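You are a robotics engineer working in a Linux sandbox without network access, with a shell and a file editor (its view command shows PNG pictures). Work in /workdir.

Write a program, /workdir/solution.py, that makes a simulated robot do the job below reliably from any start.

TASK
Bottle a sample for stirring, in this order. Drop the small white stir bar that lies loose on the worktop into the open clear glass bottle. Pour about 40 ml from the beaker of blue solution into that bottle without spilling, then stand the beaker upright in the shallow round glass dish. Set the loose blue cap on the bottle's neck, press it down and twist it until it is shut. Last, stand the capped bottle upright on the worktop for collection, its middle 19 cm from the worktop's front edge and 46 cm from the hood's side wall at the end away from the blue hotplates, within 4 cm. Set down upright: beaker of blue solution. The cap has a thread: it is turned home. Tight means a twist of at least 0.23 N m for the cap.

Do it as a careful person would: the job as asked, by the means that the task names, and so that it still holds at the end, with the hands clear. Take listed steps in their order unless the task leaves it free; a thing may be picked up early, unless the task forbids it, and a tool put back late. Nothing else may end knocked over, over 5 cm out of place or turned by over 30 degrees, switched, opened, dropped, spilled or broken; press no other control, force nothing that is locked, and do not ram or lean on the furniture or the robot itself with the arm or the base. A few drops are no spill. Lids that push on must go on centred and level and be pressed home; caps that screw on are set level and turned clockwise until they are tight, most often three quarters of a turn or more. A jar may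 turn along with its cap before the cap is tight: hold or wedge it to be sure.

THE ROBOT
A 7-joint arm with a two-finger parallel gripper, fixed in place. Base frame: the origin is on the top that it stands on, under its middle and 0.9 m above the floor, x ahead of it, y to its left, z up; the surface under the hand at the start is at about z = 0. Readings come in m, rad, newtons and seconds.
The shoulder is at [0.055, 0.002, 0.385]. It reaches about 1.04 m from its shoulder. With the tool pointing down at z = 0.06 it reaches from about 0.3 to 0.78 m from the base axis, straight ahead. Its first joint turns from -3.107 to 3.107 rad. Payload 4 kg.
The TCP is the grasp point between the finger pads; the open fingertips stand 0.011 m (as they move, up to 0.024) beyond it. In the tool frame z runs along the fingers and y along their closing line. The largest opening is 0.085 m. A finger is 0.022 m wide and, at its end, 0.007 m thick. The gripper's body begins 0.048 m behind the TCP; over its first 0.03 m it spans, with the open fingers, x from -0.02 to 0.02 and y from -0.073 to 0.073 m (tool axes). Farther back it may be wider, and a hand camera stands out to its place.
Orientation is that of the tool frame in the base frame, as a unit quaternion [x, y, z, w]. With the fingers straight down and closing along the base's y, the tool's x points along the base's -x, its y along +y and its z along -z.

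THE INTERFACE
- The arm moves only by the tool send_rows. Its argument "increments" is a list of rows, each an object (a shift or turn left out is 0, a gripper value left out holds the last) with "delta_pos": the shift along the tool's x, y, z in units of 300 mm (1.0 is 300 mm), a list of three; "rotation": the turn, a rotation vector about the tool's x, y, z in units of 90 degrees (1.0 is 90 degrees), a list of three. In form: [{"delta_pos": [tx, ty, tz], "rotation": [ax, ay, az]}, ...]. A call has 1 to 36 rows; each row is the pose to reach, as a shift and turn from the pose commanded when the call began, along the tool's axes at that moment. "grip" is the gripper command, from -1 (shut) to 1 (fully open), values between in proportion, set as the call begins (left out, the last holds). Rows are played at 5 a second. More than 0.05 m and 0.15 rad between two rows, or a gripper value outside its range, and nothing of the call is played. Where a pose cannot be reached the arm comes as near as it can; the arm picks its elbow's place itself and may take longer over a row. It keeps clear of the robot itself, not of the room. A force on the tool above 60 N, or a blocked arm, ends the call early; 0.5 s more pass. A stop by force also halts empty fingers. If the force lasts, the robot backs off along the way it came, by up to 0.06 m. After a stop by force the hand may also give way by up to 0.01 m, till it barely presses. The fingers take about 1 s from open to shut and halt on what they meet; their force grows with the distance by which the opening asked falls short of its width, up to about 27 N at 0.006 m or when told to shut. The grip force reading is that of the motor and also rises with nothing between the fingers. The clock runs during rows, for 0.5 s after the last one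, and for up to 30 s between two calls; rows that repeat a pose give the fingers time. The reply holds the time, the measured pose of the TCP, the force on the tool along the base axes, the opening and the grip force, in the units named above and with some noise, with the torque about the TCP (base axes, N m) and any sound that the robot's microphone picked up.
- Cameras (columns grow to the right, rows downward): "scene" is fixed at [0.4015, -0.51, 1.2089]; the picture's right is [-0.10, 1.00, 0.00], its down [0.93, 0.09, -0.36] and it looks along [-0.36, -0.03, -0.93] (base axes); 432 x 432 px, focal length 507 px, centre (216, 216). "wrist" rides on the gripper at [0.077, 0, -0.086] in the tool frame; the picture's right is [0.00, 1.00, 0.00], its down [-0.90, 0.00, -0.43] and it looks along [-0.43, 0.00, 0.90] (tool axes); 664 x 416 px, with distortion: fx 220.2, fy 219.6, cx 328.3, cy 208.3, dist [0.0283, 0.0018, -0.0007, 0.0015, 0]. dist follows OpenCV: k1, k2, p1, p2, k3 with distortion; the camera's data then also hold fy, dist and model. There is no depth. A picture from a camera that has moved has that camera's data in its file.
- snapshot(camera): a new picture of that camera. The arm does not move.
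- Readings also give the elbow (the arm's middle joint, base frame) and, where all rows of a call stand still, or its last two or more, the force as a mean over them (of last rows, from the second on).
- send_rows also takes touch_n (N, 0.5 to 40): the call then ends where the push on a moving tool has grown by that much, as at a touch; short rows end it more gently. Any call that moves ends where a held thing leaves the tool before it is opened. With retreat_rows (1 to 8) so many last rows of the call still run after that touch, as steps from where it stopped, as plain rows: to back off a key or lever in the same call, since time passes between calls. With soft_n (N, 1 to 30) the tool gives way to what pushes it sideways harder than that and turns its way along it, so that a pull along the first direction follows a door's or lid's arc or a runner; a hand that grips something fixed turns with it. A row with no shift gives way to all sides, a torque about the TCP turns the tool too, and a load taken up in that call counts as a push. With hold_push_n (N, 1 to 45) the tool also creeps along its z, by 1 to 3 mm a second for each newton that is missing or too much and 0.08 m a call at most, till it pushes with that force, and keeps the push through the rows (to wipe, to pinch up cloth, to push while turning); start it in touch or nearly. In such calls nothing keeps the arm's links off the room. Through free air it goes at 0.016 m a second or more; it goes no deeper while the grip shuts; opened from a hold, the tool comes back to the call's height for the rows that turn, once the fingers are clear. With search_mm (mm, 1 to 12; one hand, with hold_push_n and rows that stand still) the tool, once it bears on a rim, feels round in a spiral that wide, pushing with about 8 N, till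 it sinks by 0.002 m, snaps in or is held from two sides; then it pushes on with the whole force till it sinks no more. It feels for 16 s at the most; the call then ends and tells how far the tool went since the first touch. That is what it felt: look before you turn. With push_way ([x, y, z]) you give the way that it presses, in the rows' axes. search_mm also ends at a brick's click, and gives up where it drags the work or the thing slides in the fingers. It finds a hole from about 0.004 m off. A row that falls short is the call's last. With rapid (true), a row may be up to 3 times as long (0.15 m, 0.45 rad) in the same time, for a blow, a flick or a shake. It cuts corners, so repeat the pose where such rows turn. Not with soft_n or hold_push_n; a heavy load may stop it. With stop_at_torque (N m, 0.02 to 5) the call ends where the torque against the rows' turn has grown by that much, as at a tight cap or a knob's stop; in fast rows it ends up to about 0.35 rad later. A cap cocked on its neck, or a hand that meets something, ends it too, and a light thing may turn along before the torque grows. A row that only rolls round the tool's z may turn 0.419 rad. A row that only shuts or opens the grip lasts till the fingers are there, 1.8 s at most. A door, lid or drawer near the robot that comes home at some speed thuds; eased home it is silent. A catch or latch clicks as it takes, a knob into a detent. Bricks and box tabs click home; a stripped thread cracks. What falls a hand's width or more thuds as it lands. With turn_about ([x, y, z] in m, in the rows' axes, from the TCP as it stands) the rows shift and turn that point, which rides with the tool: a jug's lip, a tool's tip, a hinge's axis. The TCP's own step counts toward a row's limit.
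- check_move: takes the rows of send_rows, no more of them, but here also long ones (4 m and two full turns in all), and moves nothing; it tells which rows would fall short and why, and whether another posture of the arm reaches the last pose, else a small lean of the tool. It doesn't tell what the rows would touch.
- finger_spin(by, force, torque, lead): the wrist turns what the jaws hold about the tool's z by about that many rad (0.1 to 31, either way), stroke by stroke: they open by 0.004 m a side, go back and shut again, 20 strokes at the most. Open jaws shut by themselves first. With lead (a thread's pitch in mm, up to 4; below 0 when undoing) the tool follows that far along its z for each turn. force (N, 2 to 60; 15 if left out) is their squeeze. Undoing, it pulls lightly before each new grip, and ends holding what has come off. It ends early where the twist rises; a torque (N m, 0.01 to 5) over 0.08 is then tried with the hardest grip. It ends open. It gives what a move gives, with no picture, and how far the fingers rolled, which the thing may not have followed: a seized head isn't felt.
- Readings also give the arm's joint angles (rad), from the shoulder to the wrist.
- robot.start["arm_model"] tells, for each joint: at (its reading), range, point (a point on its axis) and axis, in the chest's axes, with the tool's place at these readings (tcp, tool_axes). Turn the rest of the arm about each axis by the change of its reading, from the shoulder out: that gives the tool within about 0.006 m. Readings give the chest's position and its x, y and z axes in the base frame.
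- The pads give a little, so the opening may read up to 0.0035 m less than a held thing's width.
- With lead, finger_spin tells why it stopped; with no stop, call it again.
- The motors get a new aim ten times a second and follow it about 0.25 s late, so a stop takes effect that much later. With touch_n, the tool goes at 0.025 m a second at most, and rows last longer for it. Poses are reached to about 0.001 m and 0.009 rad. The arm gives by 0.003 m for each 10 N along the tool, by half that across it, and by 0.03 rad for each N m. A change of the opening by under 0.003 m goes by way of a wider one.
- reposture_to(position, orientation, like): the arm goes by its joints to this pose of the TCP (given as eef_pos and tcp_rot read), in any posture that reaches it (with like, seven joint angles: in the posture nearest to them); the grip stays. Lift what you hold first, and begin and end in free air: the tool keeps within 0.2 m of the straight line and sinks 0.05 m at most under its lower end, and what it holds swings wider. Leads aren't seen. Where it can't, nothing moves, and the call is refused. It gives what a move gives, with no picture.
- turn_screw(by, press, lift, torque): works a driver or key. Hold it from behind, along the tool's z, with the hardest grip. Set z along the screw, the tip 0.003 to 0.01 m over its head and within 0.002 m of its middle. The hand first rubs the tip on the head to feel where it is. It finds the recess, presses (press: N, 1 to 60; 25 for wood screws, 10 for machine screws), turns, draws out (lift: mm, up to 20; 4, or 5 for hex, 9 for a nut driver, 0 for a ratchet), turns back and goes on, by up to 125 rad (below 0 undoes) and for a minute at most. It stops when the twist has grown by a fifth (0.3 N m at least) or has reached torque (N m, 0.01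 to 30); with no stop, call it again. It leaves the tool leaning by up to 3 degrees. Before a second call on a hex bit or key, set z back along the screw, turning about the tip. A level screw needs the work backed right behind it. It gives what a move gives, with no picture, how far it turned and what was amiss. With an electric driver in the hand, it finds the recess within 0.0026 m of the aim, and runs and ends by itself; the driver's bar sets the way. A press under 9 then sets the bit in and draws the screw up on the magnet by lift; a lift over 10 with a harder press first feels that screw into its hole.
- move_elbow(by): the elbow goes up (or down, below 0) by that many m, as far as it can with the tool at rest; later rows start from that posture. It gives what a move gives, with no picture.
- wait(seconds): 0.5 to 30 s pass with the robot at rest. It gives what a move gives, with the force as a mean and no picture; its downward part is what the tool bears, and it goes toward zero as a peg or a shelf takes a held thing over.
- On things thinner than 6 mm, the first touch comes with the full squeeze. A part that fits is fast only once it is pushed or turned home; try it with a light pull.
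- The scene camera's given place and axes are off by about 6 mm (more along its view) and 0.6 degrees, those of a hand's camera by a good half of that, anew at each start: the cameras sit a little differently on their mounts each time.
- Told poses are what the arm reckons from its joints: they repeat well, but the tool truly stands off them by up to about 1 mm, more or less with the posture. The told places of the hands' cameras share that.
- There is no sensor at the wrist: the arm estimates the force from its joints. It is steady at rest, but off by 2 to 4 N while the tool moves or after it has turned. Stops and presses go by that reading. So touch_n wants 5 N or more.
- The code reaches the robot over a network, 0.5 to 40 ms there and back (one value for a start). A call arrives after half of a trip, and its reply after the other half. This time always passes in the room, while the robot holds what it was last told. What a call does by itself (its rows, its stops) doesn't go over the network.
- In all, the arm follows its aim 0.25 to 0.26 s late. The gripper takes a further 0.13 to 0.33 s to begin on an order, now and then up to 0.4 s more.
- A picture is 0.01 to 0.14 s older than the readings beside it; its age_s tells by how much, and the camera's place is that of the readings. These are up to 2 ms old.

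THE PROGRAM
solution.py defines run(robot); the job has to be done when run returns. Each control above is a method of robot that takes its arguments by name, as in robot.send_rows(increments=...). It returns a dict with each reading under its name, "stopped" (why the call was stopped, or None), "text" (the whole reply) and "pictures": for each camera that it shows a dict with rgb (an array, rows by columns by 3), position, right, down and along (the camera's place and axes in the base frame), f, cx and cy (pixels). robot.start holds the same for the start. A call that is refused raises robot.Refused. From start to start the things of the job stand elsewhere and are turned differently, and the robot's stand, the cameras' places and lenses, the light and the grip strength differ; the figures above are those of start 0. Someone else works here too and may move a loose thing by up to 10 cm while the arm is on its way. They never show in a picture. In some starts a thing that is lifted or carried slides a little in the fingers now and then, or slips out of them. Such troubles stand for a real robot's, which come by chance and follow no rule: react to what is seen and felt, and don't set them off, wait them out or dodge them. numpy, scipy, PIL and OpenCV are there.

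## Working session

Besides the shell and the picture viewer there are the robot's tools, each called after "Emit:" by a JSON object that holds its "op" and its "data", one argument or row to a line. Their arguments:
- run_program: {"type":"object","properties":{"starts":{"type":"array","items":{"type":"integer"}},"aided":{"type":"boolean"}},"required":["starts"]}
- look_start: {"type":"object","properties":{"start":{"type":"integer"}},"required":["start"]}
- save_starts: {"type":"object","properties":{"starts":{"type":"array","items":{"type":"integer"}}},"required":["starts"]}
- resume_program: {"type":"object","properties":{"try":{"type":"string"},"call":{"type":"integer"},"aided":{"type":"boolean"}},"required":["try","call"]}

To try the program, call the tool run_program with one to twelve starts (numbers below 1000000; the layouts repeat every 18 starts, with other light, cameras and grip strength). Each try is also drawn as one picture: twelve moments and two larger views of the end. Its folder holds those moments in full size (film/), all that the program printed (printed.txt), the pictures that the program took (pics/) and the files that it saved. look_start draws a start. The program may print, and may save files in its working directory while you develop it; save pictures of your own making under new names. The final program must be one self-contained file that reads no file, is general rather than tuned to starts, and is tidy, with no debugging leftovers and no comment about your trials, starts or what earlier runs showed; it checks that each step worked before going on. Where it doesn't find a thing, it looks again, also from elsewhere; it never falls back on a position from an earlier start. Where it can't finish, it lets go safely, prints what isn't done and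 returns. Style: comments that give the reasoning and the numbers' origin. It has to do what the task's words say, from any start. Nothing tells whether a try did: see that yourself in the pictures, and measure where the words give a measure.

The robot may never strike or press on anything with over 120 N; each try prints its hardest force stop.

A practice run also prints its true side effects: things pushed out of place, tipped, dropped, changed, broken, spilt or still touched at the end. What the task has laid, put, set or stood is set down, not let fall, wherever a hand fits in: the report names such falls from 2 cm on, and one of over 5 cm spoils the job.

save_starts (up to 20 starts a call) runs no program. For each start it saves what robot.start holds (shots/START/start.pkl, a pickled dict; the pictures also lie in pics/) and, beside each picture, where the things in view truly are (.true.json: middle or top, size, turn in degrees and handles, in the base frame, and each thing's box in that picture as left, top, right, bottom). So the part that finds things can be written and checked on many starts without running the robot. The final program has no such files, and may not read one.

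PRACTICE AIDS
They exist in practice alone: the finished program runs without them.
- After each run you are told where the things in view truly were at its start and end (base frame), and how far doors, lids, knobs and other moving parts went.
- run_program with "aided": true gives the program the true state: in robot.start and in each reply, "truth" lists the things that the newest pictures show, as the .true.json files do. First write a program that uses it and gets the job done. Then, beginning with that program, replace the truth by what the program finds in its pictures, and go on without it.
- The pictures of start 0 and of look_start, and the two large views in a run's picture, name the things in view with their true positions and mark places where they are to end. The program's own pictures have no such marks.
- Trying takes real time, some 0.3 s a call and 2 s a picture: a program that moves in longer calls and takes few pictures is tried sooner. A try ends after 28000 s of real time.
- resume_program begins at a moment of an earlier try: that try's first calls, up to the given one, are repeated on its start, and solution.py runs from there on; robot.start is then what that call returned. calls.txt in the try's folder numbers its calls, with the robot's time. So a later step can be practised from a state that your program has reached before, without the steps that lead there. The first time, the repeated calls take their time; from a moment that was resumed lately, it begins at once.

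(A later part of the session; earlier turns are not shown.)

```bash
cd /workdir; cat src/p2_view.py src/p3_find.py
```

```text
# ---------------------------------------------------------------- pictures

class View:
    """A wrist picture with its camera in the hood frame. mount holds the shift (m) and
    turn (rad), in the camera's own axes, by which its told place is off; all views share it."""

    def __init__(self, picture, frame, mount, tool, gap, load=NOTHING):
        # Contrasts are taken as logs, which the light's strength drops out of; the 8 tames the grain in black.
        self.rgb = picture['rgb'].astype(np.float32) + 8
        self.grey = np.log(self.rgb.mean(2))
        self.told = (frame @ np.array(picture['position']),
                     frame @ np.column_stack([picture[k] for k in ('right', 'down', 'along')]))
        self.matrix = np.array([[picture['f'], 0, picture['cx']],
                                [0, picture.get('fy', picture['f']), picture['cy']], [0, 0, 1.0]])
        self.dist = np.array(picture.get('dist', np.zeros(5)), float)
        self.mount, self.tool = mount, tool
        self.open = self.past_hand(gap, load)
        # The worktop's colour takes the camera's colour cast out of what counts as blue.
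        floor = grid(-0.08, 0.14, 0.25, 1.0, 0.0, 0.01)
        colours = self.sample(self.rgb, floor)[self.sees(floor)]
        self.worktop = np.median(colours if len(colours) > 20 else self.rgb[self.open > 0], 0)
        self.white = np.log(self.rgb[..., 2])
        self.blue = np.log(self.rgb[..., 2] / self.rgb[..., 0] * self.worktop[0] / self.worktop[2])

    def camera(self, mount=None):
        mount = self.mount if mount is None else mount
        return self.told[0] + self.told[1] @ mount[:3], self.told[1] @ turn(mount[3:])

    def project(self, p):
        position, axes = self.camera()
        x, y, depth = (axes.T @ (p - position).reshape(-1, 3).T).astype(np.float32)
        depth = np.maximum(depth, 1e-3)
        x, y = np.clip(x / depth, -3, 3), np.clip(y / depth, -3, 3)
        k1, k2, p1, p2, k3 = self.dist.tolist()
        (fx, _, cx), (_, fy, cy), _ = self.matrix.tolist()
        r = x * x + y * y
        g = 1 + r * (k1 + r * (k2 + r * k3))
        x, y = x * g + 2 * p1 * x * y + p2 * (r + 2 * x * x), y * g + p1 * (r + 2 * y * y) + 2 * p2 * x * y
        return np.stack([fx * x + cx, fy * y + cy], -1).reshape(p.shape[:-1] + (2,))

    def rays(self, pixels):
        """Directions through pixels, in the camera's axes."""
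        flat = cv2.undistortPoints(np.array(pixels, float).reshape(-1, 1, 2), self.matrix, self.dist)[:, 0]
        return np.c_[flat, np.ones(len(flat))]

    def onto(self, rays, point, normal=UP, mount=None):
        """Where rays meet the plane through point."""
        position, axes = self.camera(mount)
        d = rays @ axes.T
        return position + d * ((point - position) @ normal / (d @ normal))[:, None]

    def sample(self, image, p):
        return cv2.remap(image, self.project(p), None, cv2.INTER_LINEAR, borderMode=cv2.BORDER_CONSTANT)

    def sees(self, p):
        return self.sample(self.open, p) > 0.99

    def past_hand(self, gap, load):
        """1 where the room is in view, 0 where fingers, linkage, palm or the thing held are."""
        tip, half = finger_tip(gap), gap / 2
        parts = [[(x, y, z) for x in (-0.037, 0.037) for y in (-0.04, 0.04) for z in (-0.075, -0.06)]]
        # Pad, finger and knuckle of one side: half their width, and their corners as (y, z).
        links = [(0.011, [(half, tip), (half + 0.007, tip), (half, tip - 0.04), (half + 0.01, tip - 0.04)]),
                 (0.014, [(half + 0.008, tip - 0.02), (half + 0.004, tip - 0.05), (half + 0.03, tip - 0.046)]),
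                 (0.02, [(half, tip - 0.046), (half + 0.012, tip - 0.046), (0.003, -0.078), (0.022, -0.078)]),
                 (0.009, [(half + 0.02, tip - 0.048), (half + 0.031, tip - 0.048), (0.03, -0.078), (0.075, -0.078)])]
        parts += [[(i * width, side * y, z) for i in (-1, 1) for y, z in corners]
                  for side in (-1, 1) for width, corners in links]
        mask = np.ones(self.grey.shape, np.uint8)
        for corners in parts + ([load] if len(load) else []):
            self.blank(mask, np.array(corners) @ self.tool[1].T + self.tool[0])
        return cv2.erode(mask, np.ones((9, 9), np.uint8)).astype(np.float32)

    def blank(self, mask, corners):
        cv2.fillConvexPoly(mask, cv2.convexHull(self.project(corners).astype(np.int32)), 0)


def grid(x0, x1, y0, y1, z, cell):
    """Points of a level plane, indexed [x, y]."""
    x, y = np.meshgrid(np.arange(x0, x1, cell), np.arange(y0, y1, cell), indexing='ij')
    return np.stack([x, y, np.full_like(x, z)], -1)


def around(centre, reach):
    return centre[0] - reach, centre[0] + reach, centre[1] - reach, centre[1] + reach


# ---------------------------------------------------------------- finding things in pictures

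# Seen from above, a glass rim is a dark ring: its radius, its height over the worktop, the
# width of its line, and the contrast (log of brightness) that the line has at the least.
Ring = namedtuple('Ring', 'radius top width contrast')
RINGS = {'bottle': Ring(0.0170, 0.138, 0.003, 0.45),
         'beaker': Ring(0.0270, 0.077, 0.002, 0.18),
         'dish': Ring(0.0431, 0.0155, 0.001, 0.06)}
# The cap's top is so high on the worktop, loose on the neck, and screwed home.
CAP_RADIUS, CAP_TOP, LOOSE_TOP, HOME_TOP = 0.0226, 0.027, 0.147, 0.143
BAR_LENGTH, BAR_RADIUS = 0.033, 0.005

# A thing in one picture: its centre, how well it fits (0 to 1), the rays to its outline, and a bar's direction.
Sighting = namedtuple('Sighting', 'view centre score rays angle', defaults=(None, 0.0))
ROUND = np.linspace(0, 2 * np.pi, 90, endpoint=False)


def circle(centre, radii, axes=np.eye(3)):
    """Points round a centre, indexed [angle, radius]."""
    spokes = np.cos(ROUND)[:, None] * axes[:, 0] + np.sin(ROUND)[:, None] * axes[:, 1]
    return centre + spokes[:, None] * np.asarray(radii)[..., None]


def annulus(inner, outer, cell):
    n = int(outer / cell) + 1
    r = np.hypot(*np.mgrid[-n:n + 1, -n:n + 1]) * cell
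    kernel = ((r >= inner) & (r <= outer)).astype(np.float32)
    return kernel / kernel.sum()


def masked_mean(image, seen, kernel, least=0.5):
    part = cv2.filter2D(seen, -1, kernel, borderType=cv2.BORDER_CONSTANT)
    total = cv2.filter2D(image * seen, -1, kernel, borderType=cv2.BORDER_CONSTANT)
    return np.where(part > least, total / np.maximum(part, least), np.nan)


def peaks(score, least, count, spacing):
    score = np.nan_to_num(score, nan=-1)
    spots = np.argwhere((score == ndimage.maximum_filter(score, spacing)) & (score > least))
    return [tuple(i) for i in sorted(spots, key=lambda i: -score[tuple(i)])[:count]]


def trace_ring(view, centre, ring, band, axes=np.eye(3)):
    """Along each spoke, the darkest line within band of the ring: its radius and its
    contrast, which is nan where the spoke is hidden."""
    pixel = np.linalg.norm(centre - view.camera()[0]) / view.matrix[0, 0]
    width, step = max(ring.width, 1.6 * pixel), pixel / 3
    offsets = np.arange(-band - 2 * width, band + 2 * width, step)
    spokes = circle(centre, ring.radius + offsets, axes)
    grey = ndimage.uniform_filter1d(view.sample(view.grey, spokes), int(width / step) | 1, axis=1)
    flank = int(round(1.1 * width / step))
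    dark = np.minimum(np.roll(grey, flank, 1), np.roll(grey, -flank, 1)) - grey
    dark[:, np.abs(offsets) > band] = -1
    contrast, place = dark.max(1), offsets[dark.argmax(1)]
    weight = np.maximum(dark - 0.5 * contrast[:, None], 0) * (np.abs(offsets - place[:, None]) < width) + 1e-9
    radii = ring.radius + (weight * offsets).sum(1) / weight.sum(1)
    return radii, np.where(view.sees(spokes).all(1), contrast, np.nan)


def fit_ring(view, centre, ring, axes=np.eye(3), band=0.004, loose=0.01, least=0.5):
    """The ring nearest to centre, or None. Its size tells its distance; loose is how far
    (m, one sigma) it may lie off the plane through centre."""
    guess, normal = centre, axes[:, 2]
    pixel = np.linalg.norm(centre - view.camera()[0]) / view.matrix[0, 0]
    noise = max(0.0004, 0.45 * pixel)
    for reach in (band, 0.002):
        radii, contrast = trace_ring(view, centre, ring, reach, axes)
        seen, good = np.isfinite(contrast), np.nan_to_num(contrast) > 0.4 * ring.contrast
        if seen.mean() < least or good.sum() < 0.5 * seen.sum():
            return None
        rays = view.rays(view.project(circle(centre, radii[:, None], axes)[good, 0]))

        def misfit(c):
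            off = np.linalg.norm(view.onto(rays, c, normal) - c, axis=1) - ring.radius
            return np.r_[off / noise, 3 * (c - guess) @ normal / loose]

        fit = optimize.least_squares(misfit, centre, loss='cauchy', x_scale=0.001, max_nfev=15)
        centre, inside = fit.x, np.abs(fit.fun[:-1]) < 2
    strength = min(1.0, np.median(contrast[seen]) / ring.contrast)
    return Sighting(view, centre, inside.sum() / seen.sum() * strength ** 2, rays[inside])


def ring_sightings(view, name, area):
    """The picture is laid on the plane of the rim, where the rim is a true circle; the best few spots are fitted."""
    ring, cell = RINGS[name], 0.0015
    plane = grid(*area, ring.top, cell)
    seen = view.sees(plane).astype(np.float32)
    lines = cv2.morphologyEx(view.sample(view.grey, plane), cv2.MORPH_BLACKHAT, np.ones((5, 5), np.uint8))
    lines = np.minimum(lines / (1.5 * ring.contrast), 1)
    on, inner, outer = (masked_mean(lines, seen, annulus(r - 0.0015, r + 0.0015, cell))
                        for r in ring.radius + np.array([0, -0.006, 0.006]))
    found = []
    for spot in peaks(on - (inner + outer) / 2, 0.12, 4, 9):
        sighting = fit_ring(view, plane[spot], ring)
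        if sighting and sighting.score > 0.42 and abs(sighting.centre[2] - ring.top) < 0.015:
            # The known height tells the distance better than the ring's size in one picture.
            ray = (sighting.centre - view.camera()[0]) @ view.camera()[1]
            found.append(sighting._replace(centre=view.onto(ray[None], UP * ring.top)[0]))
    return found


def spout_evidence(sighting, axes=np.eye(3)):
    """For each direction, how far the beaker's rim bulges there (the spout stands out by 4.5 mm)."""
    ring = RINGS['beaker']
    radii, contrast = trace_ring(sighting.view, sighting.centre, ring._replace(radius=ring.radius + 0.002),
                                 0.004, axes)
    good = np.nan_to_num(contrast) > 0.4 * ring.contrast
    bulge = np.where(good, radii - np.median(radii[good]), 0) if good.any() else np.zeros(len(ROUND))
    return (ndimage.gaussian_filter1d(bulge, 2, mode='wrap') - ndimage.gaussian_filter1d(bulge, 12, mode='wrap'))


def blue_outline(view, centre, radii, level, axes=np.eye(3)):
    """Rays to where, going outward along each spoke, the blue ends."""
    spokes = circle(centre, radii, axes)
    blue = view.sample(view.blue, spokes)
    edge = (blue[:, :-1] > level) & (blue[:, 1:] <= level) & (view.sees(spokes)[:, 1:])
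    rows = np.flatnonzero(edge.any(1))
    last = edge.shape[1] - 1 - edge[rows, ::-1].argmax(1)
    share = (blue[rows, last] - level) / (blue[rows, last] - blue[rows, last + 1])
    points = spokes[rows, last] + share[:, None] * (spokes[rows, last + 1] - spokes[rows, last])
    return view.rays(view.project(points)) if len(rows) else np.zeros((0, 3))


def cap_sightings(view, area, top=CAP_TOP):
    """Blue patches whose outline is that of an upright cylinder of the cap's size, with 23 mm of side showing.
    Blue begins at a third more blue to red than the worktop has, about half the cap's own contrast."""
    cell = 0.002
    plane = grid(*area, top, cell)
    seen = view.sees(plane).astype(np.float32)
    blue = (view.sample(view.blue, plane) > 0.3).astype(np.float32)
    score = (masked_mean(blue, seen, annulus(0, 0.02, cell), 0.6)
             - 0.7 * masked_mean(blue, seen, annulus(0.025, 0.033, cell), 0.3))
    found = []
    for spot in peaks(ndimage.gaussian_filter(np.nan_to_num(score), 1), 0.5, 3, 15):
        rays = blue_outline(view, plane[spot], np.arange(0.012, 0.042, 0.0005), 0.33)
        if len(rays) < 45:
            continue
        upper, lower = view.onto(rays, UP * top)[:, :2], view.onto(rays, UP * (top - 0.023))[:, :2]

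        def misfit(xy):
            way = lower - upper
            share = np.clip(((xy - upper) * way).sum(1) / (way * way).sum(1), 0, 1)
            return (np.linalg.norm(upper + share[:, None] * way - xy, axis=1) - CAP_RADIUS) / 0.0007

        fit = optimize.least_squares(misfit, plane[spot][:2], loss='cauchy', x_scale=0.001, max_nfev=15)
        centre = at(fit.x, top)
        # The solution is much darker than the cap's top.
        face = np.median(view.sample(view.rgb[..., 2], circle(centre, [0.012])))
        score = (np.abs(fit.fun) < 2).mean() * min(1.0, face / view.worktop[2] / 0.75) ** 2
        if score > 0.55:
            found.append(Sighting(view, centre, score, rays))
    return found


def bar_template(angle, cell):
    """The bar from above: a bright capsule in a narrow shadow."""
    n = int(0.022 / cell)
    x, y = np.mgrid[-n:n + 1, -n:n + 1] * cell
    along, across = x * np.cos(angle) + y * np.sin(angle), y * np.cos(angle) - x * np.sin(angle)
    out = np.hypot(np.maximum(np.abs(along) - BAR_LENGTH / 2 + BAR_RADIUS, 0), across) - BAR_RADIUS
    return np.interp(out, [-0.0025, 0.0008, 0.006], [1, -0.5, 0]).astype(np.float32)


def bar_match(view, area, cell, angles, darkest):
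    """Correlation of the plane at the bar's height with the bar at each angle, indexed [angle, x, y].
    White shows best against the cream worktop in the blue channel; slow changes of light are taken out."""
    plane, window = grid(*area, 0.007, cell), (int(0.025 / cell) | 1,) * 2
    white = view.sample(view.white, plane)
    for _ in range(2):
        white = np.maximum(white, cv2.blur(white, window) - darkest)
    white -= cv2.blur(white, window)
    n = int(0.022 / cell)
    match = np.array([cv2.matchTemplate(white, bar_template(a, cell), cv2.TM_CCOEFF_NORMED) for a in angles])
    return match * ndimage.minimum_filter(view.sees(plane), n + 1)[n:-n, n:-n], plane[n:-n, n:-n]


def bar_sightings(view, area, darkest=9.0):
    """Lines count as no darker than darkest (log of brightness), which helps among the bottle's black rims."""
    coarse = rad(np.arange(0, 180, 15))
    match, plane = bar_match(view, np.add(area, [-0.022, 0.022, -0.022, 0.022]), 0.002, coarse, darkest)
    found = []
    for spot in peaks(match.max(0), 0.45, 4, 15):
        angles = coarse[match[:, spot[0], spot[1]].argmax()] + rad(np.arange(-12, 13, 2))
        fine, points = bar_match(view, around(plane[spot], 0.026), 0.0005, angles, darkest)
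        i, x, y = np.unravel_index(fine.argmax(), fine.shape)
        centre = points[x, y]
        # The bar is white, no duller than the bare worktop round it, and unlike a gleam
        # along the worktop's lip it stops short at both ends.
        middle, ring = circle(centre, [0.002]), circle(centre, [0.024])
        level, bare = np.median(view.sample(view.white, middle)), np.median(view.sample(view.white, ring))
        ends = view.sample(view.white, centre + np.multiply.outer([[-0.0115, -0.0195], [0.0115, 0.0195]],
                                                                  heading(angles[i])))
        if (fine.max() > 0.5 and level > bare - 0.02 and bare > np.log(view.worktop[2]) - 0.4
                and (ends[:, 0] - ends[:, 1]).min() > 0.04 and -0.05 < np.median(view.sample(view.blue, middle)) < 0.3):
            found.append(Sighting(view, centre, min(1.0, fine.max() / 0.8) ** 2, None, angles[i]))
    return found


def sightings(view, name, area, capped_top):
    if name == 'cap':
        return cap_sightings(view, area)
    if name == 'capped':
        return cap_sightings(view, area, capped_top)
    if name == 'bar':
        return bar_sightings(view, area)
    found = ring_sightings(view, name, area)
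    if name == 'beaker':
        # Of all beakers, the one with blue below its rim.
        found = [s for s in found if view.sample(view.blue, circle(at(s.centre, 0.02), [0.008, 0.016])).mean() > 0.15]
    return found


def agreeing(found, views, within):
    """The sightings of the place that most views agree on; a view that shows
    the place with nothing there counts against it."""
    best, best_score = [], 0.0
    for s in found:
        group = [max(near, key=lambda t: t.score) for v in views
                 if (near := [t for t in found if t.view is v and np.linalg.norm(t.centre - s.centre) < within])]
        others = [v for v in views if all(t.view is not v for t in group)]
        showing = sum(bool(v.sees(circle(s.centre, [0.03])).all()) for v in others)
        score = sum(t.score for t in group) - 0.25 * showing
        if len(group) >= 2 and score > best_score:
            best, best_score = group, score
    return best


def calibrate(mount, groups):
    """Fits the camera's mount and the rings' centres to all sightings. The mount is known to
    about 3 mm (6 along the view) and 0.35 degrees; one sighting is worth three points of 0.3 mm."""
    centres = np.array([np.mean([s.centre for s in group], 0) for _, group in groups])

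    def misfit(x):
        out = [x[:6] / [0.003, 0.003, 0.006, 0.006, 0.006, 0.006]]
        for (name, group), centre in zip(groups, x[6:].reshape(-1, 3)):
            out.append([(centre[2] - RINGS[name].top) / 0.0015])
            for s in group:
                off = np.linalg.norm(s.view.onto(s.rays, centre, UP, x[:6]) - centre, axis=1) - RINGS[name].radius
                out.append(np.arcsinh(off / 0.0007) * 0.7 / 0.3 * np.sqrt(3 / len(off)))
        return np.concatenate(out)

    x = optimize.least_squares(misfit, np.r_[mount, centres.ravel()], x_scale=0.001, max_nfev=20).x
    mount[:] = x[:6]
    return x[6:].reshape(-1, 3)


def strongest_step(profile, width):
    """Index and size of the greatest rise from one stretch of a profile to the next."""
    mean = np.convolve(profile, np.ones(width) / width, 'valid')
    rise = np.nan_to_num(mean[width:] - mean[:-width], nan=-9)
    return rise.argmax() + width, rise.max()


def median_where_seen(view, image, plane, axis):
    seen = view.sees(plane)
    values = np.ma.median(np.ma.array(view.sample(image, plane), mask=~seen), axis).filled(np.nan)
    return np.where(seen.sum(axis) >= 12, values, np.nan)


def front_edge(views):
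    """x of the step from the dull floor up to the bright worktop, or None."""
    found = []
    for view in views:
        for y in (0.3, 0.5, 0.7):
            plane = grid(-0.4, 0.0, y, y + 0.2, 0.0, 0.002)
            i, rise = strongest_step(median_where_seen(view, view.grey, plane, 1), 6)
            if rise > 0.15:
                found.append(plane[i, 0, 0])
    if len(found) < 3 or np.median(np.abs(found - np.median(found))) > 0.01:
        return None
    # The edge is rounded, so that what shows of it ends some 5 mm short.
    return np.median(found) - 0.005


def side_wall(views, front):
    """y of the step from the cream worktop to the grey wall, or None.
    A cream bead 15 mm high runs along the wall's foot."""
    best = None, 0.04
    for view in views:
        plane = grid(front + 0.08, front + 0.28, 0.8, 1.35, 0.015, 0.002)
        i, rise = strongest_step(median_where_seen(view, view.blue, plane, 0), 15)
        if rise > best[1]:
            best = plane[0, i, 1], rise
    return best[0]


def outline(name):
    """Points on a thing's outline, in its own frame: origin under its middle, x toward the spout or along the bar."""
    if name == 'bar':
        return np.array([(x, y, z) for x in (-0.0165, 0.0165) for y in (-0.005, 0.005) for z in (0, 0.01)])
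    floors = [0] + [top for _, top in BODIES[name]]
    return np.concatenate([circle(UP * z, [radius])[::6, 0] for floor, (radius, top) in zip(floors, BODIES[name])
                           for z in np.linspace(floor, top, 3)])


def clutter_points(views, places, front):
    """Points that fill the other glassware and tools behind the job's things. A cell of 4 mm is kept
    if every view shows it on a dark line (a glass rim), or every view in a colour unlike the worktop's."""
    cell = 0.004
    cells = np.mgrid[front + 0.3:front + 0.52:cell, 0.1:1.0:cell, 0.015:0.165:cell].astype(np.float32)
    p = cells.reshape(3, -1).T
    alive, votes, left = np.full(len(p), 3, np.uint8), np.zeros(len(p), int), np.arange(len(p))
    for view in views:
        lines = cv2.morphologyEx(view.grey, cv2.MORPH_BLACKHAT, np.ones((7, 7), np.uint8)) > 0.11
        colour = np.log(view.rgb / view.worktop)
        solid = (np.ptp(colour, axis=2) > 0.16) | (colour.mean(2) < -0.55)
        marks = (cv2.dilate(lines.astype(np.uint8), np.ones((5, 5), np.uint8))
                 + 2 * cv2.dilate(solid.astype(np.uint8), np.ones((3, 3), np.uint8)))
        telling = (view.open > 0).astype(np.uint8)
        for name, place in places.items():
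            view.blank(telling, outline(name) * 1.1 + at(place, 0))
        pixels = np.round(view.project(p[left])).astype(int)
        inside = (pixels >= 0).all(1) & (pixels < marks.shape[::-1]).all(1)
        u, v = pixels[inside].T
        told = left[inside][telling[v, u] > 0]
        alive[told] &= marks[v, u][telling[v, u] > 0]
        votes[told] += 1
        left = left[alive[left] > 0]
    kept = ((alive > 0) & (votes >= 3)).reshape(cells.shape[1:])
    labels, _ = ndimage.label(kept, np.ones((3, 3, 3)))
    kept &= np.bincount(labels.ravel())[labels] >= 8
    # Clear walls don't show, so all below a rim is filled in, widening by 1 in 5 like a conical flask.
    height = (kept * cells[2]).max(2)
    r = np.hypot(*np.mgrid[-7:8, -7:8]) * cell
    height = ndimage.grey_dilation(height, structure=-5 * r, mode='constant')
    for name, place in places.items():
        height[np.hypot(cells[0, ..., 0] - place[0], cells[1, ..., 0] - place[1]) < BODIES[name][0][0] + 0.008] = 0
    return p[(cells[2] <= height[..., None]).ravel()]


# ---------------------------------------------------------------- the beaker in the hand

# The beaker inside: its radius and depth, and its spout's tip in its own frame.
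BORE, DEPTH, LIP = 0.0265, 0.074, np.array([0.031, 0.0, 0.076])


def fit_circle(view, rays, centre, radius, normal=UP):
    """Centre of the circle of a known radius through the rays, and how far each passes outside it.
    It is sought close by, since a circle through the camera itself would fit any rays."""
    fit = optimize.least_squares(
        lambda d: (np.linalg.norm(view.onto(rays, centre + d, normal) - centre - d, axis=1) - radius) / 0.0004,
        np.zeros(3), bounds=(-0.03, 0.03), loss='cauchy', x_scale=0.001, max_nfev=30)
    return centre + fit.x, fit.fun * 0.0004


def held_rim(view, centre, axes):
    """Centre of the held beaker's rim and its bulge along each spoke. The beaker may have slid, so the
    dark ring is sought first. Its outer edge lies against the black fingers, so the inner one is traced,
    half a millimetre inside the bore. It is blurred by 0.6 mm, since a sharp camera shows a thin second line there."""
    near = centre + np.mgrid[-8:9, -8:9, -20:7:2].reshape(3, -1).T * 0.001 @ axes.T
    inside, on = (view.sample(view.grey, near[:, None] + circle(0, [r], axes)[:, 0]).mean(1) for r in (0.0235, 0.027))
    centre, radii = near[(inside - on).argmax()], np.arange(0.0225, 0.0315, 0.0001)
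    for _ in range(2):
        grey = ndimage.gaussian_filter1d(np.exp(view.sample(view.grey, circle(centre, radii, axes))), 6, axis=1)
        darkest = grey.min(1, keepdims=True)
        edge = radii[(grey < darkest + 0.18 * (grey[:, :1] - darkest)).argmax(1)]
        rays = view.rays(view.project(circle(centre, edge[:, None], axes)[:, 0]))
        centre, bulge = fit_circle(view, rays, centre, BORE - 0.0005, axes[:, 2])
    return centre, bulge


def held_surface(view, rim):
    """Centre of the solution's surface in the held beaker, or None; its size in the picture tells its depth.
    Shallow solution is paler, so the edge is put at a share of the blue just inside it."""
    centre, level = rim - UP * 0.045, 0.3
    for _ in range(3):
        rays = blue_outline(view, centre, np.arange(0.014, 0.034, 0.0003), level)
        if len(rays) < 45:
            return None
        centre, off = fit_circle(view, rays, centre, BORE)
        level = 0.35 * np.median(view.sample(view.blue, circle(centre, [BORE - 0.001])))
    return centre if (np.abs(off) < 0.0008).mean() > 0.5 else None


def tilt_that_keeps(ml):
    """The tilt at which the beaker holds just so much: the cylinder's part below a level through the lip."""
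    x, tilts = np.linspace(-BORE, BORE, 200), rad(np.arange(85, 30, -0.5))
    depth = np.maximum(DEPTH - np.outer(np.tan(tilts), BORE - x), 0)
    return np.interp(ml, 1e6 * (x[1] - x[0]) * depth @ (2 * np.sqrt(BORE ** 2 - x ** 2)), tilts)
```

```bash
cd /workdir; cat src/p4_hand.py
```

```text
# ---------------------------------------------------------------- finding, taking and setting down

# At this TCP height the beaker, which hangs 45 mm lower, passes over bottle and flask.
HOVER = 0.215
# The part of the worktop (x from, to; y from, to) that the hand can reach from above.
AREA = (-0.15, 0.27, 0.15, 1.04)

# Camera place, azimuth and lean (degrees) of pictures that show each part of the worktop from three sides or more.
SURVEY = [((0.0, 0.42, 0.35), 90, 15), ((0.13, 0.36, 0.36), 20, 20), ((-0.06, 0.52, 0.34), 30, 20),
          ((0.16, 0.58, 0.36), 40, 20), ((0.0, 0.72, 0.34), 70, 25), ((0.03, 0.8, 0.33), 100, 40),
          ((0.2, 0.76, 0.35), 90, 35), ((0.24, 0.66, 0.37), 130, 30), ((0.1, 0.62, 0.33), 150, 30),
          ((0.25, 0.48, 0.38), 165, 15), ((0.23, 0.3, 0.38), 160, 12), ((0.1, 0.42, 0.33), 180, 25)]

# The opening that each thing gives in the fingers, and the opening to come down over it with.
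WIDTH = {'bar': 0.010, 'beaker': 0.055, 'cap': 0.046, 'capped': 0.046}
OPENING = {'bar': 0.03, 'beaker': 0.085, 'cap': 0.066, 'capped': 0.066}

# A thing in the hand and its pose in the tool frame.
Hold = namedtuple('Hold', 'name pose')
# One way to do a step: its poses, the first and last in free air; the things that it is meant to come
# close to; how much margin (m) it has to gain to be preferred to the usual way; and the hold after it.
Move = namedtuple('Move', 'poses skip cost hold azimuth')


def camera_at(position, axes):
    return np.array(position) - axes @ CAMERA, axes


def facing(point, axes):
    """The pose at hover height that shows a point 14 degrees off the tool's z, just clear of fingers and load."""
    ray = axes @ [-0.24, 0, 0.97]
    return camera_at(point + ray * (HOVER + (axes @ CAMERA)[2] - point[2]) / ray[2], axes)


def holding_at(hold, position, axes):
    """The tool pose that puts the held thing's own frame there."""
    return compose((position, axes), inverse(hold.pose))


def standing(hold, place, floor, azimuth):
    return holding_at(hold, at(place, floor), turn(UP * azimuth))


def stand_move(hold, place, floor, azimuth, skip, cost):
    pose = standing(hold, place, floor, azimuth)
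    return Move([raised(pose, HOVER), pose, raised(pose, HOVER)], skip, cost, None, azimuth)


def load_of(hold):
    return outline(hold.name) @ hold.pose[1].T + hold.pose[0] if hold else NOTHING


class Worker:
    """Keeps track of where the things stand, and picks them up and sets them down."""

    def __init__(self, robot):
        # The hood frame has x toward the hood's back and y along it, from the robot to the job. The stand
        # faces one way or the other; the job lies on the side where the scene camera's axis meets the worktop.
        position, along = (np.array(robot.start['pictures']['scene'][key]) for key in ('position', 'along'))
        side = np.sign(position[1] - along[1] * position[2] / along[2])
        self.robot, self.frame = robot, np.diag([side, side, 1.0])
        self.room = Room(self.frame)
        self.arm = Arm(robot, self.frame, self.room)
        self.places, self.angles = self.room.places, {}
        self.mount = np.zeros(6)
        self.capped_top = LOOSE_TOP
        self.hold = self.taken_from = self.goal = None

    def look(self):
        picture = self.robot.snapshot(camera='wrist')['pictures']['wrist']
        return View(picture, self.frame, self.mount, self.arm.pose, self.arm.gap, load_of(self.hold))

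    def sightings(self, view, name, area):
        """Without those on other glassware, whose rims and gleams can look alike."""
        clutter = self.room.clutter
        return [s for s in sightings(view, name, area, self.capped_top)
                if clutter is None or clutter.query(at(s.centre, 0.015))[0] > 0.004]

    def sight(self, view, name, within=0.006):
        """The sighting of a thing at its known place, or None."""
        place = self.places[name]
        near = [s for s in self.sightings(view, name, around(place, 0.07)) if apart(s.centre, place) < within]
        return max(near, key=lambda s: s.score, default=None)

    def settle(self, name, group):
        """Takes a thing's place, and the way its length or its spout points, from agreeing sightings."""
        weights = np.array([s.score / np.sum((s.centre - s.view.camera()[0]) ** 2) for s in group]) ** 2
        self.places[name] = np.average([s.centre for s in group], 0, weights)
        if name == 'bar':
            self.angles[name] = np.angle(weights @ [np.exp(2j * s.angle) for s in group]) / 2
        if name == 'beaker':
            self.angles[name] = ROUND[np.argmax(weights @ [spout_evidence(s) for s in group])]

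    def survey(self, names, shift):
        """Goes over the worktop with an empty hand and finds the things named; returns the pictures.
        A later round is shifted, so that what a gleam or a finger hid comes into view."""
        self.places.clear()
        poses = [camera_at(position + shift, tool_axes(rad(azimuth), rad(lean))) for position, azimuth, lean in SURVEY]
        if all(self.arm.route(pose)[0] < LEAST_MARGIN for pose in poses):
            self.arm.leave_corner()
        views = [self.look() for pose in poses if self.arm.travel(pose)]

        def group(name, area):
            found = [s for view in views for s in self.sightings(view, name, area)]
            return agreeing(found, views, 0.012 if name in RINGS else 0.007)

        rings = [(name, found) for name in names if name in RINGS and (found := group(name, AREA))]
        if len(rings) == len(RINGS):
            calibrate(self.mount, rings)
        areas = {name: around(found[0].centre, 0.075) for name, found in rings}
        for name in names:
            if found := group(name, areas.get(name, AREA)):
                self.settle(name, found)
        return views

    def measure_room(self, views):
        """Finds the edges that the task measures from, and the other things on the worktop."""
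        front = front_edge(views)
        wall = side_wall(views, front) if front else None
        if not wall:
            raise Trouble("the worktop's front edge or the side wall was not seen")
        self.room.front, self.room.wall = front, wall
        self.room.clutter = cKDTree(clutter_points(views, self.places, front))
        # The task's place for the bottle: 19 cm from the edge and 46 cm from the wall.
        self.goal = np.array([front + 0.19, wall - 0.46, 0.0])

    def seek(self, name):
        """Looks for a thing from several places round where it was: it may have been moved by 10 cm."""
        place, views, found, group = self.places[name], [], [], []
        self.carry(raised(self.arm.aim, max(HOVER, self.arm.aim[0][2])))
        for dx, dy in ((0, 0), (0, 1), (1, 0), (0, -1), (-1, 0), (1, 1), (1, -1), (-1, -1), (-1, 1)):
            pose = shifted(facing(place + 0.07 * np.array([dx, dy, 0]), self.arm.aim[1]), UP * 0.02)
            if len(group) < 3 and self.is_clear(pose):
                self.carry(pose)
                views.append(self.look())
                found += self.sightings(views[-1], name, around(place, 0.17))
                group = agreeing(found, views, 0.007)
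        if not group:
            raise Trouble(f'the {name} is not where it was')
        self.settle(name, group)

    def undisturbed(self, target):
        """Looks whether all stands as the plan has it, and refines the target's place. What seems
        gone or shows up elsewhere is sought. False if something has moved."""
        pose, before = self.arm.aim, dict(self.places)
        view = self.look()
        for name, place in before.items():
            found = self.sightings(view, name, around(place, 0.15))
            # Seen at a slant, each millimetre of error in a thing's height shifts it by as much.
            distance = apart(place, view.camera()[0])
            near = [s for s in found if apart(s.centre, place) < 0.006 + 0.03 * distance * (name != target)]
            if near and name == target:
                self.places[name] = max(near, key=lambda s: s.score).centre
            elif not near:
                in_plain_view = (name in ('bottle', 'beaker') and distance < 0.12
                                 and view.sees(circle(place, [0.035])).all())
                if name == target or in_plain_view or any(s.score > 0.75 for s in found):
                    self.seek(name)
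        if any(apart(self.places[name], place) > 0.006 for name, place in before.items()):
            return False
        if self.arm.aim is not pose:
            self.carry(pose)
        return True

    def is_clear(self, pose):
        rows = line(self.arm.aim, pose)
        return min(self.arm.rate(self.arm.q[None], rows)[0][0],
                   self.room.hand(rows, self.arm.gap, (), load_of(self.hold))) >= LEAST_MARGIN

    def plan(self, *stages):
        """Picks one move of each stage so that arm, hand and load keep clear all the way; a stage lists
        its moves for a given hold. An empty hand may begin in any posture, a load goes by straight rows.
        Returns the first move and all rows, or None."""
        arm = self.arm
        best, best_merit = None, -1.0
        # The elbow drifts a little from the forecast; a way planned before the grasp is not given up for that.
        grace = 0.004 if self.hold else 0.0

        def extend(moves, rows, q, margins, hold):
            nonlocal best, best_merit
            cost = sum(move.cost for move in moves)
            if len(moves) == len(stages):
                margin = margins.max() if self.hold else min(margins.max(), arm.route(rows[0], rows[1:])[0])
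                if margin >= LEAST_MARGIN and margin - cost > best_merit:
                    best, best_merit = (moves[0], rows), margin - cost
                return
            for move in sorted(stages[len(moves)](hold), key=lambda m: m.cost):
                needed = max(LEAST_MARGIN, best_merit + cost + move.cost + 0.001)
                if needed > margins.max():
                    return
                name, load = (hold or move.hold).name, load_of(hold)
                way = [move.poses[0]]
                if hold:
                    last = rows[-1] if rows else arm.aim
                    way = polyline([last, raised(last, max(last[0][2], way[0][0][2])), way[0]], 0.04, 0.2)
                own = polyline(move.poses, 0.04, 0.2)
                # Places are known to 2 mm, so the hand needs 6 mm less margin than the arm's rough outline.
                clear = 0.006 + self.room.hand(own, OPENING[name], move.skip + (name,), load)
                if clear < needed or 0.006 + self.room.hand(way, WIDTH[name], (name,), load) < needed:
                    continue
                start = arm.kin.postures(way[0]) if q is None else q
                if len(start):
                    rated, end = arm.rate(start, way + own)
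                    rated = np.minimum(np.minimum(rated + grace, margins), clear)
                    if (good := rated >= needed).any():
                        extend(moves + [move], rows + way + own, end[good], rated[good], move.hold)

        extend([], [], arm.q[None] if self.hold else None, np.array([GOOD_MARGIN]), self.hold)
        return best

    def grasp(self, name, tool, angle, cost):
        """The move that takes a thing with the tool in this pose; its own x then points along angle."""
        hold = Hold(name, compose(inverse(tool), (at(self.places[name], 0), turn(UP * angle))))
        return Move([raised(tool, HOVER), tool, raised(tool, HOVER)], (), cost, hold, angle)

    def has_hold(self):
        """The opening reads up to 3.5 mm short, as the pads give."""
        return self.hold is not None and abs(self.arm.gap - WIDTH[self.hold.name]) < 0.005

    def carry(self, *poses, step=0.02):
        """Goes straight through the poses, and checks that nothing was met and the load is still there."""
        stopped = self.arm.play(polyline((self.arm.aim,) + poses, step, 0.1) + [poses[-1]])
        if stopped:
            raise Trouble(f'the arm was stopped: {stopped}')
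        if self.hold and not self.has_hold():
            raise Trouble(f'the {self.hold.name} has left the fingers')

    def approach(self, name, *stages):
        """Brings the open hand over a thing, by a move of the first stage from which the later stages can follow,
        and returns that move; None if there is no clear way. It looks from above, and again just over the thing."""
        for attempt in range(5):
            plan = self.plan(*stages)
            if not plan:
                return None
            (move, rows), planned = plan, self.places[name]
            if not self.arm.travel(rows[0], rows[1:]):
                raise Trouble(f'there is no safe way over the {name}')
            self.arm.grip(OPENING[name])
            if not self.undisturbed(name):
                continue
            self.carry(shifted(move.poses[1], at(self.places[name] - planned, min(0.06, 0.205 - move.poses[1][0][2]))))
            if sighting := self.sight(self.look(), name):
                self.places[name] = sighting.centre
            elif attempt < 2:
                self.seek(name)
                continue
            return move._replace(poses=[shifted(pose, at(self.places[name] - planned, 0)) for pose in move.poses])
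        raise Trouble(f'the {name} did not stay in one place')

    def take(self, name, *stages):
        """Grips a thing; False if there is no clear way."""
        move = self.approach(name, *stages)
        if not move:
            return False
        if self.feel_down(move.poses[1], 10) > 0.003:
            raise Trouble(f'the fingers met something on the way down to the {name}')
        self.arm.grip(0)
        self.hold, self.taken_from = move.hold, self.places.pop(name)
        if not self.has_hold():
            raise Trouble(f'the fingers shut to {self.arm.gap * 1000:.0f} mm, which is not the {name}')
        return True

    def bring(self, target, *stages):
        """Carries the load to the first pose of a move of the first stage, from where the target is
        in view, and returns that move."""
        for _ in range(4):
            plan = self.plan(*stages) or self.plan(stages[0])
            if not plan:
                raise Trouble(f'there is no clear way to the {target} with the {self.hold.name}')
            self.carry(plan[0].poses[0])
            if self.undisturbed(target):
                return plan[0]
        raise Trouble(f'the {target} did not stay in one place')

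    def feel_down(self, pose, newtons, beyond=0.0):
        """Goes down to a pose, or so far beyond, until the hand bears on something; returns how high over
        the pose that is. The force reading wanders in motion, so an early stop counts only if it repeats."""
        arm, last = self.arm, np.inf
        end = shifted(pose, -UP * beyond)
        for _ in range(6):
            stopped = arm.play(line(arm.aim, end, 0.002 if beyond else 0.005) + [end], touch_n=newtons)
            height = arm.pose[0][2] - pose[0][2]
            if not stopped or height < 0.002 or abs(height - last) < 0.0015:
                break
            last = height
            arm.go(at(pose[0], arm.pose[0][2] + 0.003), pose[1])
        return height

    def lower(self, pose):
        """Brings the load down until it bears; the last 25 mm go by touch, in case it has slid in the fingers."""
        self.carry(raised(pose, max(self.arm.aim[0][2], pose[0][2] + 0.012)))
        self.carry(raised(pose, min(self.arm.aim[0][2], pose[0][2] + 0.025)))
        height = self.feel_down(pose, 6, 0.012)
        if not self.has_hold():
            raise Trouble(f'the {self.hold.name} has left the fingers')
        if height < -0.009:
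            raise Trouble(f'nothing bears the {self.hold.name}')
        return height

    def release(self):
        """Lets go of the load where it stands and rises."""
        name, (position, axes) = self.hold.name, compose(self.arm.pose, self.hold.pose)
        self.arm.grip(OPENING[name])
        self.places[name], self.angles[name] = at(position, self.taken_from[2]), azimuth_of(axes[:, 0])
        self.hold = None
        self.carry(raised(self.arm.aim, HOVER))

    def free_places(self, name, near, count):
        """Places on the flat of the worktop, 5 cm apart and nearest first, with 18 mm of room round the thing."""
        points = grid(self.room.front + 0.1, self.room.front + 0.3, 0.36, self.room.wall - 0.2, 0.01, 0.015)
        points = np.vstack([at(near, 0.01), points.reshape(-1, 3)])
        points = points[self.room.loose(points, (name,)) > BODIES[name][0][0] + 0.018]
        places = []
        for point in sorted(points, key=lambda p: apart(p, near)):
            if all(apart(point, place) > 0.05 for place in places):
                places.append(point)
        return places[:count]

    def standings(self, hold, place, floor, skip=(), cost=0.0):
        """Moves that stand the load on a place from above, turned any way."""
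        for azimuth in rad(np.arange(0, 360, 30)):
            swing = abs(wrap(azimuth - azimuth_of(self.arm.aim[1] @ hold.pose[1][:, 0])))
            yield stand_move(hold, place, floor, azimuth, skip, cost + 0.0005 * swing)

    def empty_hand(self):
        """Stands what is still in the fingers on a free place, and rises."""
        self.arm.aim = self.arm.pose
        if self.has_hold():
            name = self.hold.name
            if compose(self.arm.pose, self.hold.pose)[0][2] > 0.02:
                self.carry(raised(self.arm.aim, HOVER))
                plan = self.plan(lambda hold: [
                    move for i, place in enumerate(self.free_places(name, self.taken_from, 6))
                    for move in self.standings(hold, place, 0, cost=0.001 * i)])
                if not plan:
                    raise Trouble(f'there is no free place for the {name}')
                self.carry(plan[0].poses[0])
                self.lower(plan[0].poses[1])
            else:
                self.feel_down(shifted(self.arm.aim, -UP * compose(self.arm.pose, self.hold.pose)[0][2]), 6, 0.012)
            self.release()
        self.hold = None
        self.carry(raised(self.arm.aim, max(HOVER, self.arm.aim[0][2])))
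        self.arm.grip(0.085)
```

```bash
cd /workdir; sed -n 1,260p src/p5_job.py
```

```text
# ---------------------------------------------------------------- the job

# The dose (ml) and the twist (N m) are the task's. The level reads to about 2 ml, and a top-up
# of under 5 ml would only dribble.
DOSE, LEAST_DOSE, TIGHT = 40, 35, 0.23
# The cap is turned by the fingertips on its top, with nearly the most that hold_push_n gives. At this opening
# the fingers' links stand in line under the push; wider, they fold at the knuckle, and narrower, the tips skid.
TIPS_APART, PUSH = 0.015, 44
# The thread draws the cap down by this much in a turn.
PITCH = 0.004
ATTEMPTS = 12
AZIMUTHS = rad(np.arange(0, 360, 20))

# One turn of the hand on the cap: how many turns it went, how far it sank meanwhile,
# the twist on the way, and how far the thread has drawn the cap down since it lay loose.
Stroke = namedtuple('Stroke', 'turns sunk twist drawn')


class Job(Worker):
    """The steps of the job, and how far it has come."""

    def __init__(self, robot):
        super().__init__(robot)
        self.bar_let_go = self.bar_in = self.cap_on = self.cap_tight = self.bottle_still = False
        self.full = self.loose_height = None
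        self.poured = 0.0

    def find_things(self, shift):
        """Surveys the worktop, and takes from it how the last step has ended."""
        places, names = self.places, ['beaker', 'dish', 'bottle', 'cap']
        views = self.survey(names + ['bar'] * (not self.bar_in) + ['capped'] * self.cap_on, shift)
        if 'capped' in places:
            names = ['beaker', 'dish', 'capped']
        elif 'bottle' in places and 'cap' in places:
            self.cap_on = False
        # A bar that was let go in the mouth and lies nowhere on the worktop is in the bottle.
        if self.bar_let_go and 'bottle' in places:
            self.bar_in |= 'bar' not in places or apart(places['bar'], places['bottle']) < 0.035
        names += ['bar'] * (not self.bar_in)
        for name in set(places) - set(names):
            del places[name]
        if missing := [name for name in names if name not in places]:
            raise Trouble('not found: ' + ', '.join(missing))
        if self.goal is None:
            self.measure_room(views)

    # The stir bar

    def bar_grasps(self, _):
        """The fingertips stop 2 mm over the worktop and take the bar by one half, so that the other
        can dip into the mouth. A bar taken a little askew swings into line as they shut."""
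        for angle in self.angles['bar'] + np.array([0, np.pi]):
            for skew in (0, -12, 12, -24, 24):
                for lean in (0, -12, 12, -24):
                    azimuth, axes = angle + rad(skew), tool_axes(angle + rad(skew), rad(lean))
                    z = 0.002 + finger_tip(0.01) * np.cos(rad(lean)) + 0.011 * abs(np.sin(rad(lean)))
                    middle = self.places['bar'] + heading(azimuth) * 0.008 * (1 + lean / 24)
                    tool = at(middle - axes[:, 2] * 0.021, z), axes
                    yield self.grasp('bar', tool, azimuth, 0.00015 * abs(skew) + 0.00012 * abs(lean))

    def bar_over_mouth(self, hold, azimuth):
        """The bar points down into the mouth at 60 degrees, with the fingertips 5 mm over the rim."""
        axes = turn(UP * azimuth) @ turn([0, -rad(60), 0])
        pose = holding_at(hold, self.places['bottle'] + 0.0015 * heading(azimuth) - axes[:, 2] * BAR_RADIUS, axes)
        lowest = (pose[1] @ [-0.011, 0, finger_tip(0.022)])[2]
        return raised(pose, RINGS['bottle'].top + 0.005 - lowest)

    def bar_drops(self, hold):
        for azimuth in AZIMUTHS:
            pose = self.bar_over_mouth(hold, azimuth)
            # Seen from a hand that leans more, the mouth is too flat an ellipse.
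            look, over = facing(self.places['bottle'], tool_axes(azimuth, rad(40))), raised(pose, HOVER)
            yield Move([look, over, pose, over], ('bottle',), 0, None, azimuth)

    def drop_bar(self):
        if not self.take('bar', self.bar_grasps, self.bar_drops):
            raise Trouble('there is no clear way to the bar')
        self.bar_let_go = False
        self.carry(raised(self.arm.aim, HOVER))
        move = self.bring('bottle', self.bar_drops)
        pose = self.bar_over_mouth(self.hold, move.azimuth)
        self.carry(raised(pose, HOVER), shifted(pose, UP * 0.02))
        if self.feel_down(pose, 10) > 0.003 or not self.has_hold():
            raise Trouble('the bar did not reach the mouth')
        self.arm.grip(0.022)
        self.hold = None
        self.carry(raised(pose, HOVER))
        self.arm.grip(0.085)
        self.bar_let_go = True
        self.bar_in = self.bar_shows_in_bottle(move.azimuth)
        if not self.bar_in:
            raise Trouble('the bar does not show in the bottle')

    def bar_shows_in_bottle(self, azimuth):
        """Looks through the glass from beside the neck, and from other sides if the label is in the way.
        Gleams shift from view to view, the bar does not."""
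        bottle, views, found = self.places['bottle'], [], []
        for swing, off in ((0, 0.08), (25, 0.1), (70, 0.09), (110, 0.08), (-25, 0.1), (-70, 0.09), (-110, 0.08)):
            over = at(bottle - off * heading(azimuth + rad(swing)), 0.325)
            pose = camera_at(over, tool_axes(azimuth, rad(40)))
            if self.is_clear(pose):
                self.carry(pose)
                views.append(self.look())
                found += [s for s in bar_sightings(views[-1], around(bottle, 0.03), 0.07)
                          if apart(s.centre, bottle) < 0.028]
                if agreeing(found, views, 0.005):
                    return bool(self.sight(views[-1], 'bottle'))
        return False

    # The beaker

    def leaning_grasp(self, place, azimuth):
        """Leaning 45 degrees toward the spout, the hand is as far from level before the pour as after it."""
        return at(place, 0.045), tool_axes(azimuth, rad(45))

    def pouring_grasps(self, _):
        spout = self.angles['beaker']
        for skew in (0, -15, 15, -30, 30):
            yield self.grasp('beaker', self.leaning_grasp(self.places['beaker'], spout + rad(skew)), spout,
                             0.00015 * abs(skew))

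    def upright_grasps(self, _):
        """With the spout clear of the fingers: from straight above, or leaning where that is out of reach."""
        spout = self.angles['beaker']
        for skew in rad([0, 180, -25, 25, 155, 205, -50, 50, 130, 230]):
            for lean in (0, 20, 40):
                tool = at(self.places['beaker'], 0.055 - 0.0002 * lean), tool_axes(spout + skew, rad(lean))
                yield self.grasp('beaker', tool, spout, 0.001 * abs(np.sin(skew)) + 0.00003 * lean)

    def pouring_stands(self):
        """Places and spout directions, near the beaker, that leave the leaning hand room and easy reach."""
        start = self.places['beaker']
        for place in self.free_places('beaker', np.array([start[0], np.clip(start[1], 0.55, 0.75)]), 14):
            for i, azimuth in enumerate(rad([120, 150, 90, 60, 180, 30])):
                grasp = self.leaning_grasp(place, azimuth)
                if (place[1] > 0.54 and abs(wrap(azimuth - self.angles['beaker'])) > rad(20)
                        and self.room.hand(line(raised(grasp, HOVER), grasp, 0.05), 0.085, ('beaker',)) > 0.015):
                    yield 0.015 * apart(place, start) + 0.0005 * i, place, azimuth

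    def turn_beaker(self):
        """Stands the beaker so that it can be taken for pouring."""
        stands = list(self.pouring_stands())

        def turnings(hold):
            return [stand_move(hold, place, 0, azimuth, (), cost) for cost, place, azimuth in stands]

        if not self.take('beaker', self.upright_grasps, turnings):
            raise Trouble('there is no clear way to the beaker')
        self.carry(shifted(self.arm.aim, UP * 0.012))
        plan = self.plan(turnings)
        if not plan:
            raise Trouble('there is no free place to turn the beaker')
        self.move_over(plan[0].poses[1])
        self.lower(plan[0].poses[1])
        self.release()
        self.seek('beaker')

    def move_over(self, pose):
        """Carries the load over a pose: 12 mm over the worktop where the way is free, else over everything."""
        low = shifted(pose, UP * 0.012)
        if self.arm.aim[0][2] < low[0][2] + 0.01 and self.is_clear(low):
            self.carry(low, step=0.012)
        else:
            self.carry(raised(self.arm.aim, HOVER), raised(pose, HOVER))

    def pouring(self, hold, azimuth, tilt):
        """The tool pose for a tilt of the beaker. The lip stays 3 mm short of the mouth's middle,
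        as low over it as the beaker's wall allows."""
        axes = turn(UP * azimuth) @ turn([0, tilt, 0])
        height = 0.136 + np.interp(tilt, rad([0, 30, 40, 50, 70]), [0.11, 0.07, 0.024, 0.014, 0.008])
        return holding_at(hold, at(self.places['bottle'], height) - 0.003 * heading(azimuth) - axes @ LIP, axes)

    def pours(self, hold):
        for azimuth in np.r_[AZIMUTHS, AZIMUTHS + rad(10)]:
            poses = [self.pouring(hold, azimuth, tilt) for tilt in rad([0, 30, 45, 74, 45, 30, 0])]
            yield Move([facing(self.places['bottle'], poses[0][1])] + poses, ('bottle',), 0, hold, azimuth)

    def dish_moves(self, hold):
        for move in self.standings(hold, self.places['dish'], 0.003, ('dish',)):
            yield move._replace(poses=[facing(self.places['dish'], move.poses[0][1])] + move.poses)

    def follow_mouth(self):
        """With the beaker just over the bottle, so that it hides part of the rim: whether
        the mouth is where it should be. Its place is refined by what shows."""
        view = self.look()
        mouth = fit_ring(view, self.places['bottle'], RINGS['bottle'], least=0.3)
        if not mouth or mouth.score < 0.5 or apart(mouth.centre, self.places['bottle']) > 0.005:
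            return False
        ray = (mouth.centre - view.camera()[0]) @ view.camera()[1]
        self.places['bottle'] = view.onto(ray[None], UP * RINGS['bottle'].top)[0]
        return True

    def follow_rim(self):
        """Corrects the hold by where the beaker's rim shows; returns the picture, the rim's centre and its bulge."""
        view = self.look()
        view.open[:] = 1
        base, axes = compose(self.arm.pose, self.hold.pose)
        rim, bulge = held_rim(view, base + axes[:, 2] * LIP[2], axes)
        if (np.abs(bulge) < 0.0008).mean() < 0.45:
            raise Trouble("the beaker's rim does not show where the hand should hold it")
        self.hold = Hold('beaker', compose(inverse(self.arm.pose), (rim - axes[:, 2] * LIP[2], axes)))
        return view, rim, bulge

    def gauge(self):
        """Lets the solution settle, and measures how the upright beaker sits in the hand; returns the ml in it."""
        for _ in range(3):
            self.robot.wait(seconds=2)
            view, rim, bulge = self.follow_rim()
            if (surface := held_surface(view, rim)) is not None:
                break
        else:
            raise Trouble('the level in the beaker cannot be read')
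        axes = compose(self.arm.pose, self.hold.pose)[1]
        bulge = ndimage.gaussian_filter1d(np.clip(bulge, -0.0005, 0.004), 2, mode='wrap')
        bulge[np.cos(ROUND) < 0.7] = 0
        peak = np.maximum(bulge - 0.5 * bulge.max(), 0)
        if bulge.max() > 0.001:
            axes = axes @ turn(UP * (peak @ wrap(ROUND)) / peak.sum())
        depth = np.linalg.norm(rim - surface)
        # The line from surface to rim gives the beaker's axis to about half a degree.
        tipped = np.cross(axes[:, 2], (rim - surface) / depth)
        if np.linalg.norm(tipped) > rad(0.7):
            axes = turn(tipped) @ axes
        self.hold = Hold('beaker', compose(inverse(self.arm.pose), (rim - axes[:, 2] * LIP[2], axes)))
        return 1e6 * np.pi * BORE ** 2 * (DEPTH - depth)

    def pour_once(self, end):
        """Tilts the beaker over the bottle as far as end; returns the ml that it holds afterwards."""
        azimuth = self.bring('bottle', self.pours, self.dish_moves).azimuth

        def tilt_through(*tilts):
            self.carry(*[self.pouring(self.hold, azimuth, tilt) for tilt in tilts])

        tilt_through(0)
        volume = self.gauge()
        # Well before the solution reaches the lip, mouth and rim are both close under the camera.
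        ready = tilt_that_keeps(volume) - rad(8)
        tilt_through(*np.linspace(0, ready - rad(4), 9)[1:])
        if self.follow_mouth():
            self.follow_rim()
            tilt_through(ready)
            # A thin stream clings to the spout and dribbles, so the tilt is brisk both ways;
            # 2 s let the solution run down to the lip's level.
            there = np.linspace(ready, end, int(np.ceil((end - ready) / rad(6))) + 1)[1:]
            back = np.linspace(end, ready, int(np.ceil((end - ready) / rad(7.5))) + 1)[1:]
            if self.arm.play([self.pouring(self.hold, azimuth, tilt) for tilt in [*there, *[end] * 10, *back]]):
                tilt_through(ready)
        tilt_through(*np.linspace(ready, 0, 9)[1:])
        return self.gauge()

    def pour(self):
        if not self.take('beaker', self.pouring_grasps, self.pours, self.dish_moves):
            self.turn_beaker()
            if not (self.take('beaker', self.pouring_grasps, self.pours, self.dish_moves)
                    or self.take('beaker', self.pouring_grasps, self.pours)):
                raise Trouble('the beaker cannot be taken for pouring')
        self.carry(raised(self.arm.aim, HOVER))
        volume = self.gauge()
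```

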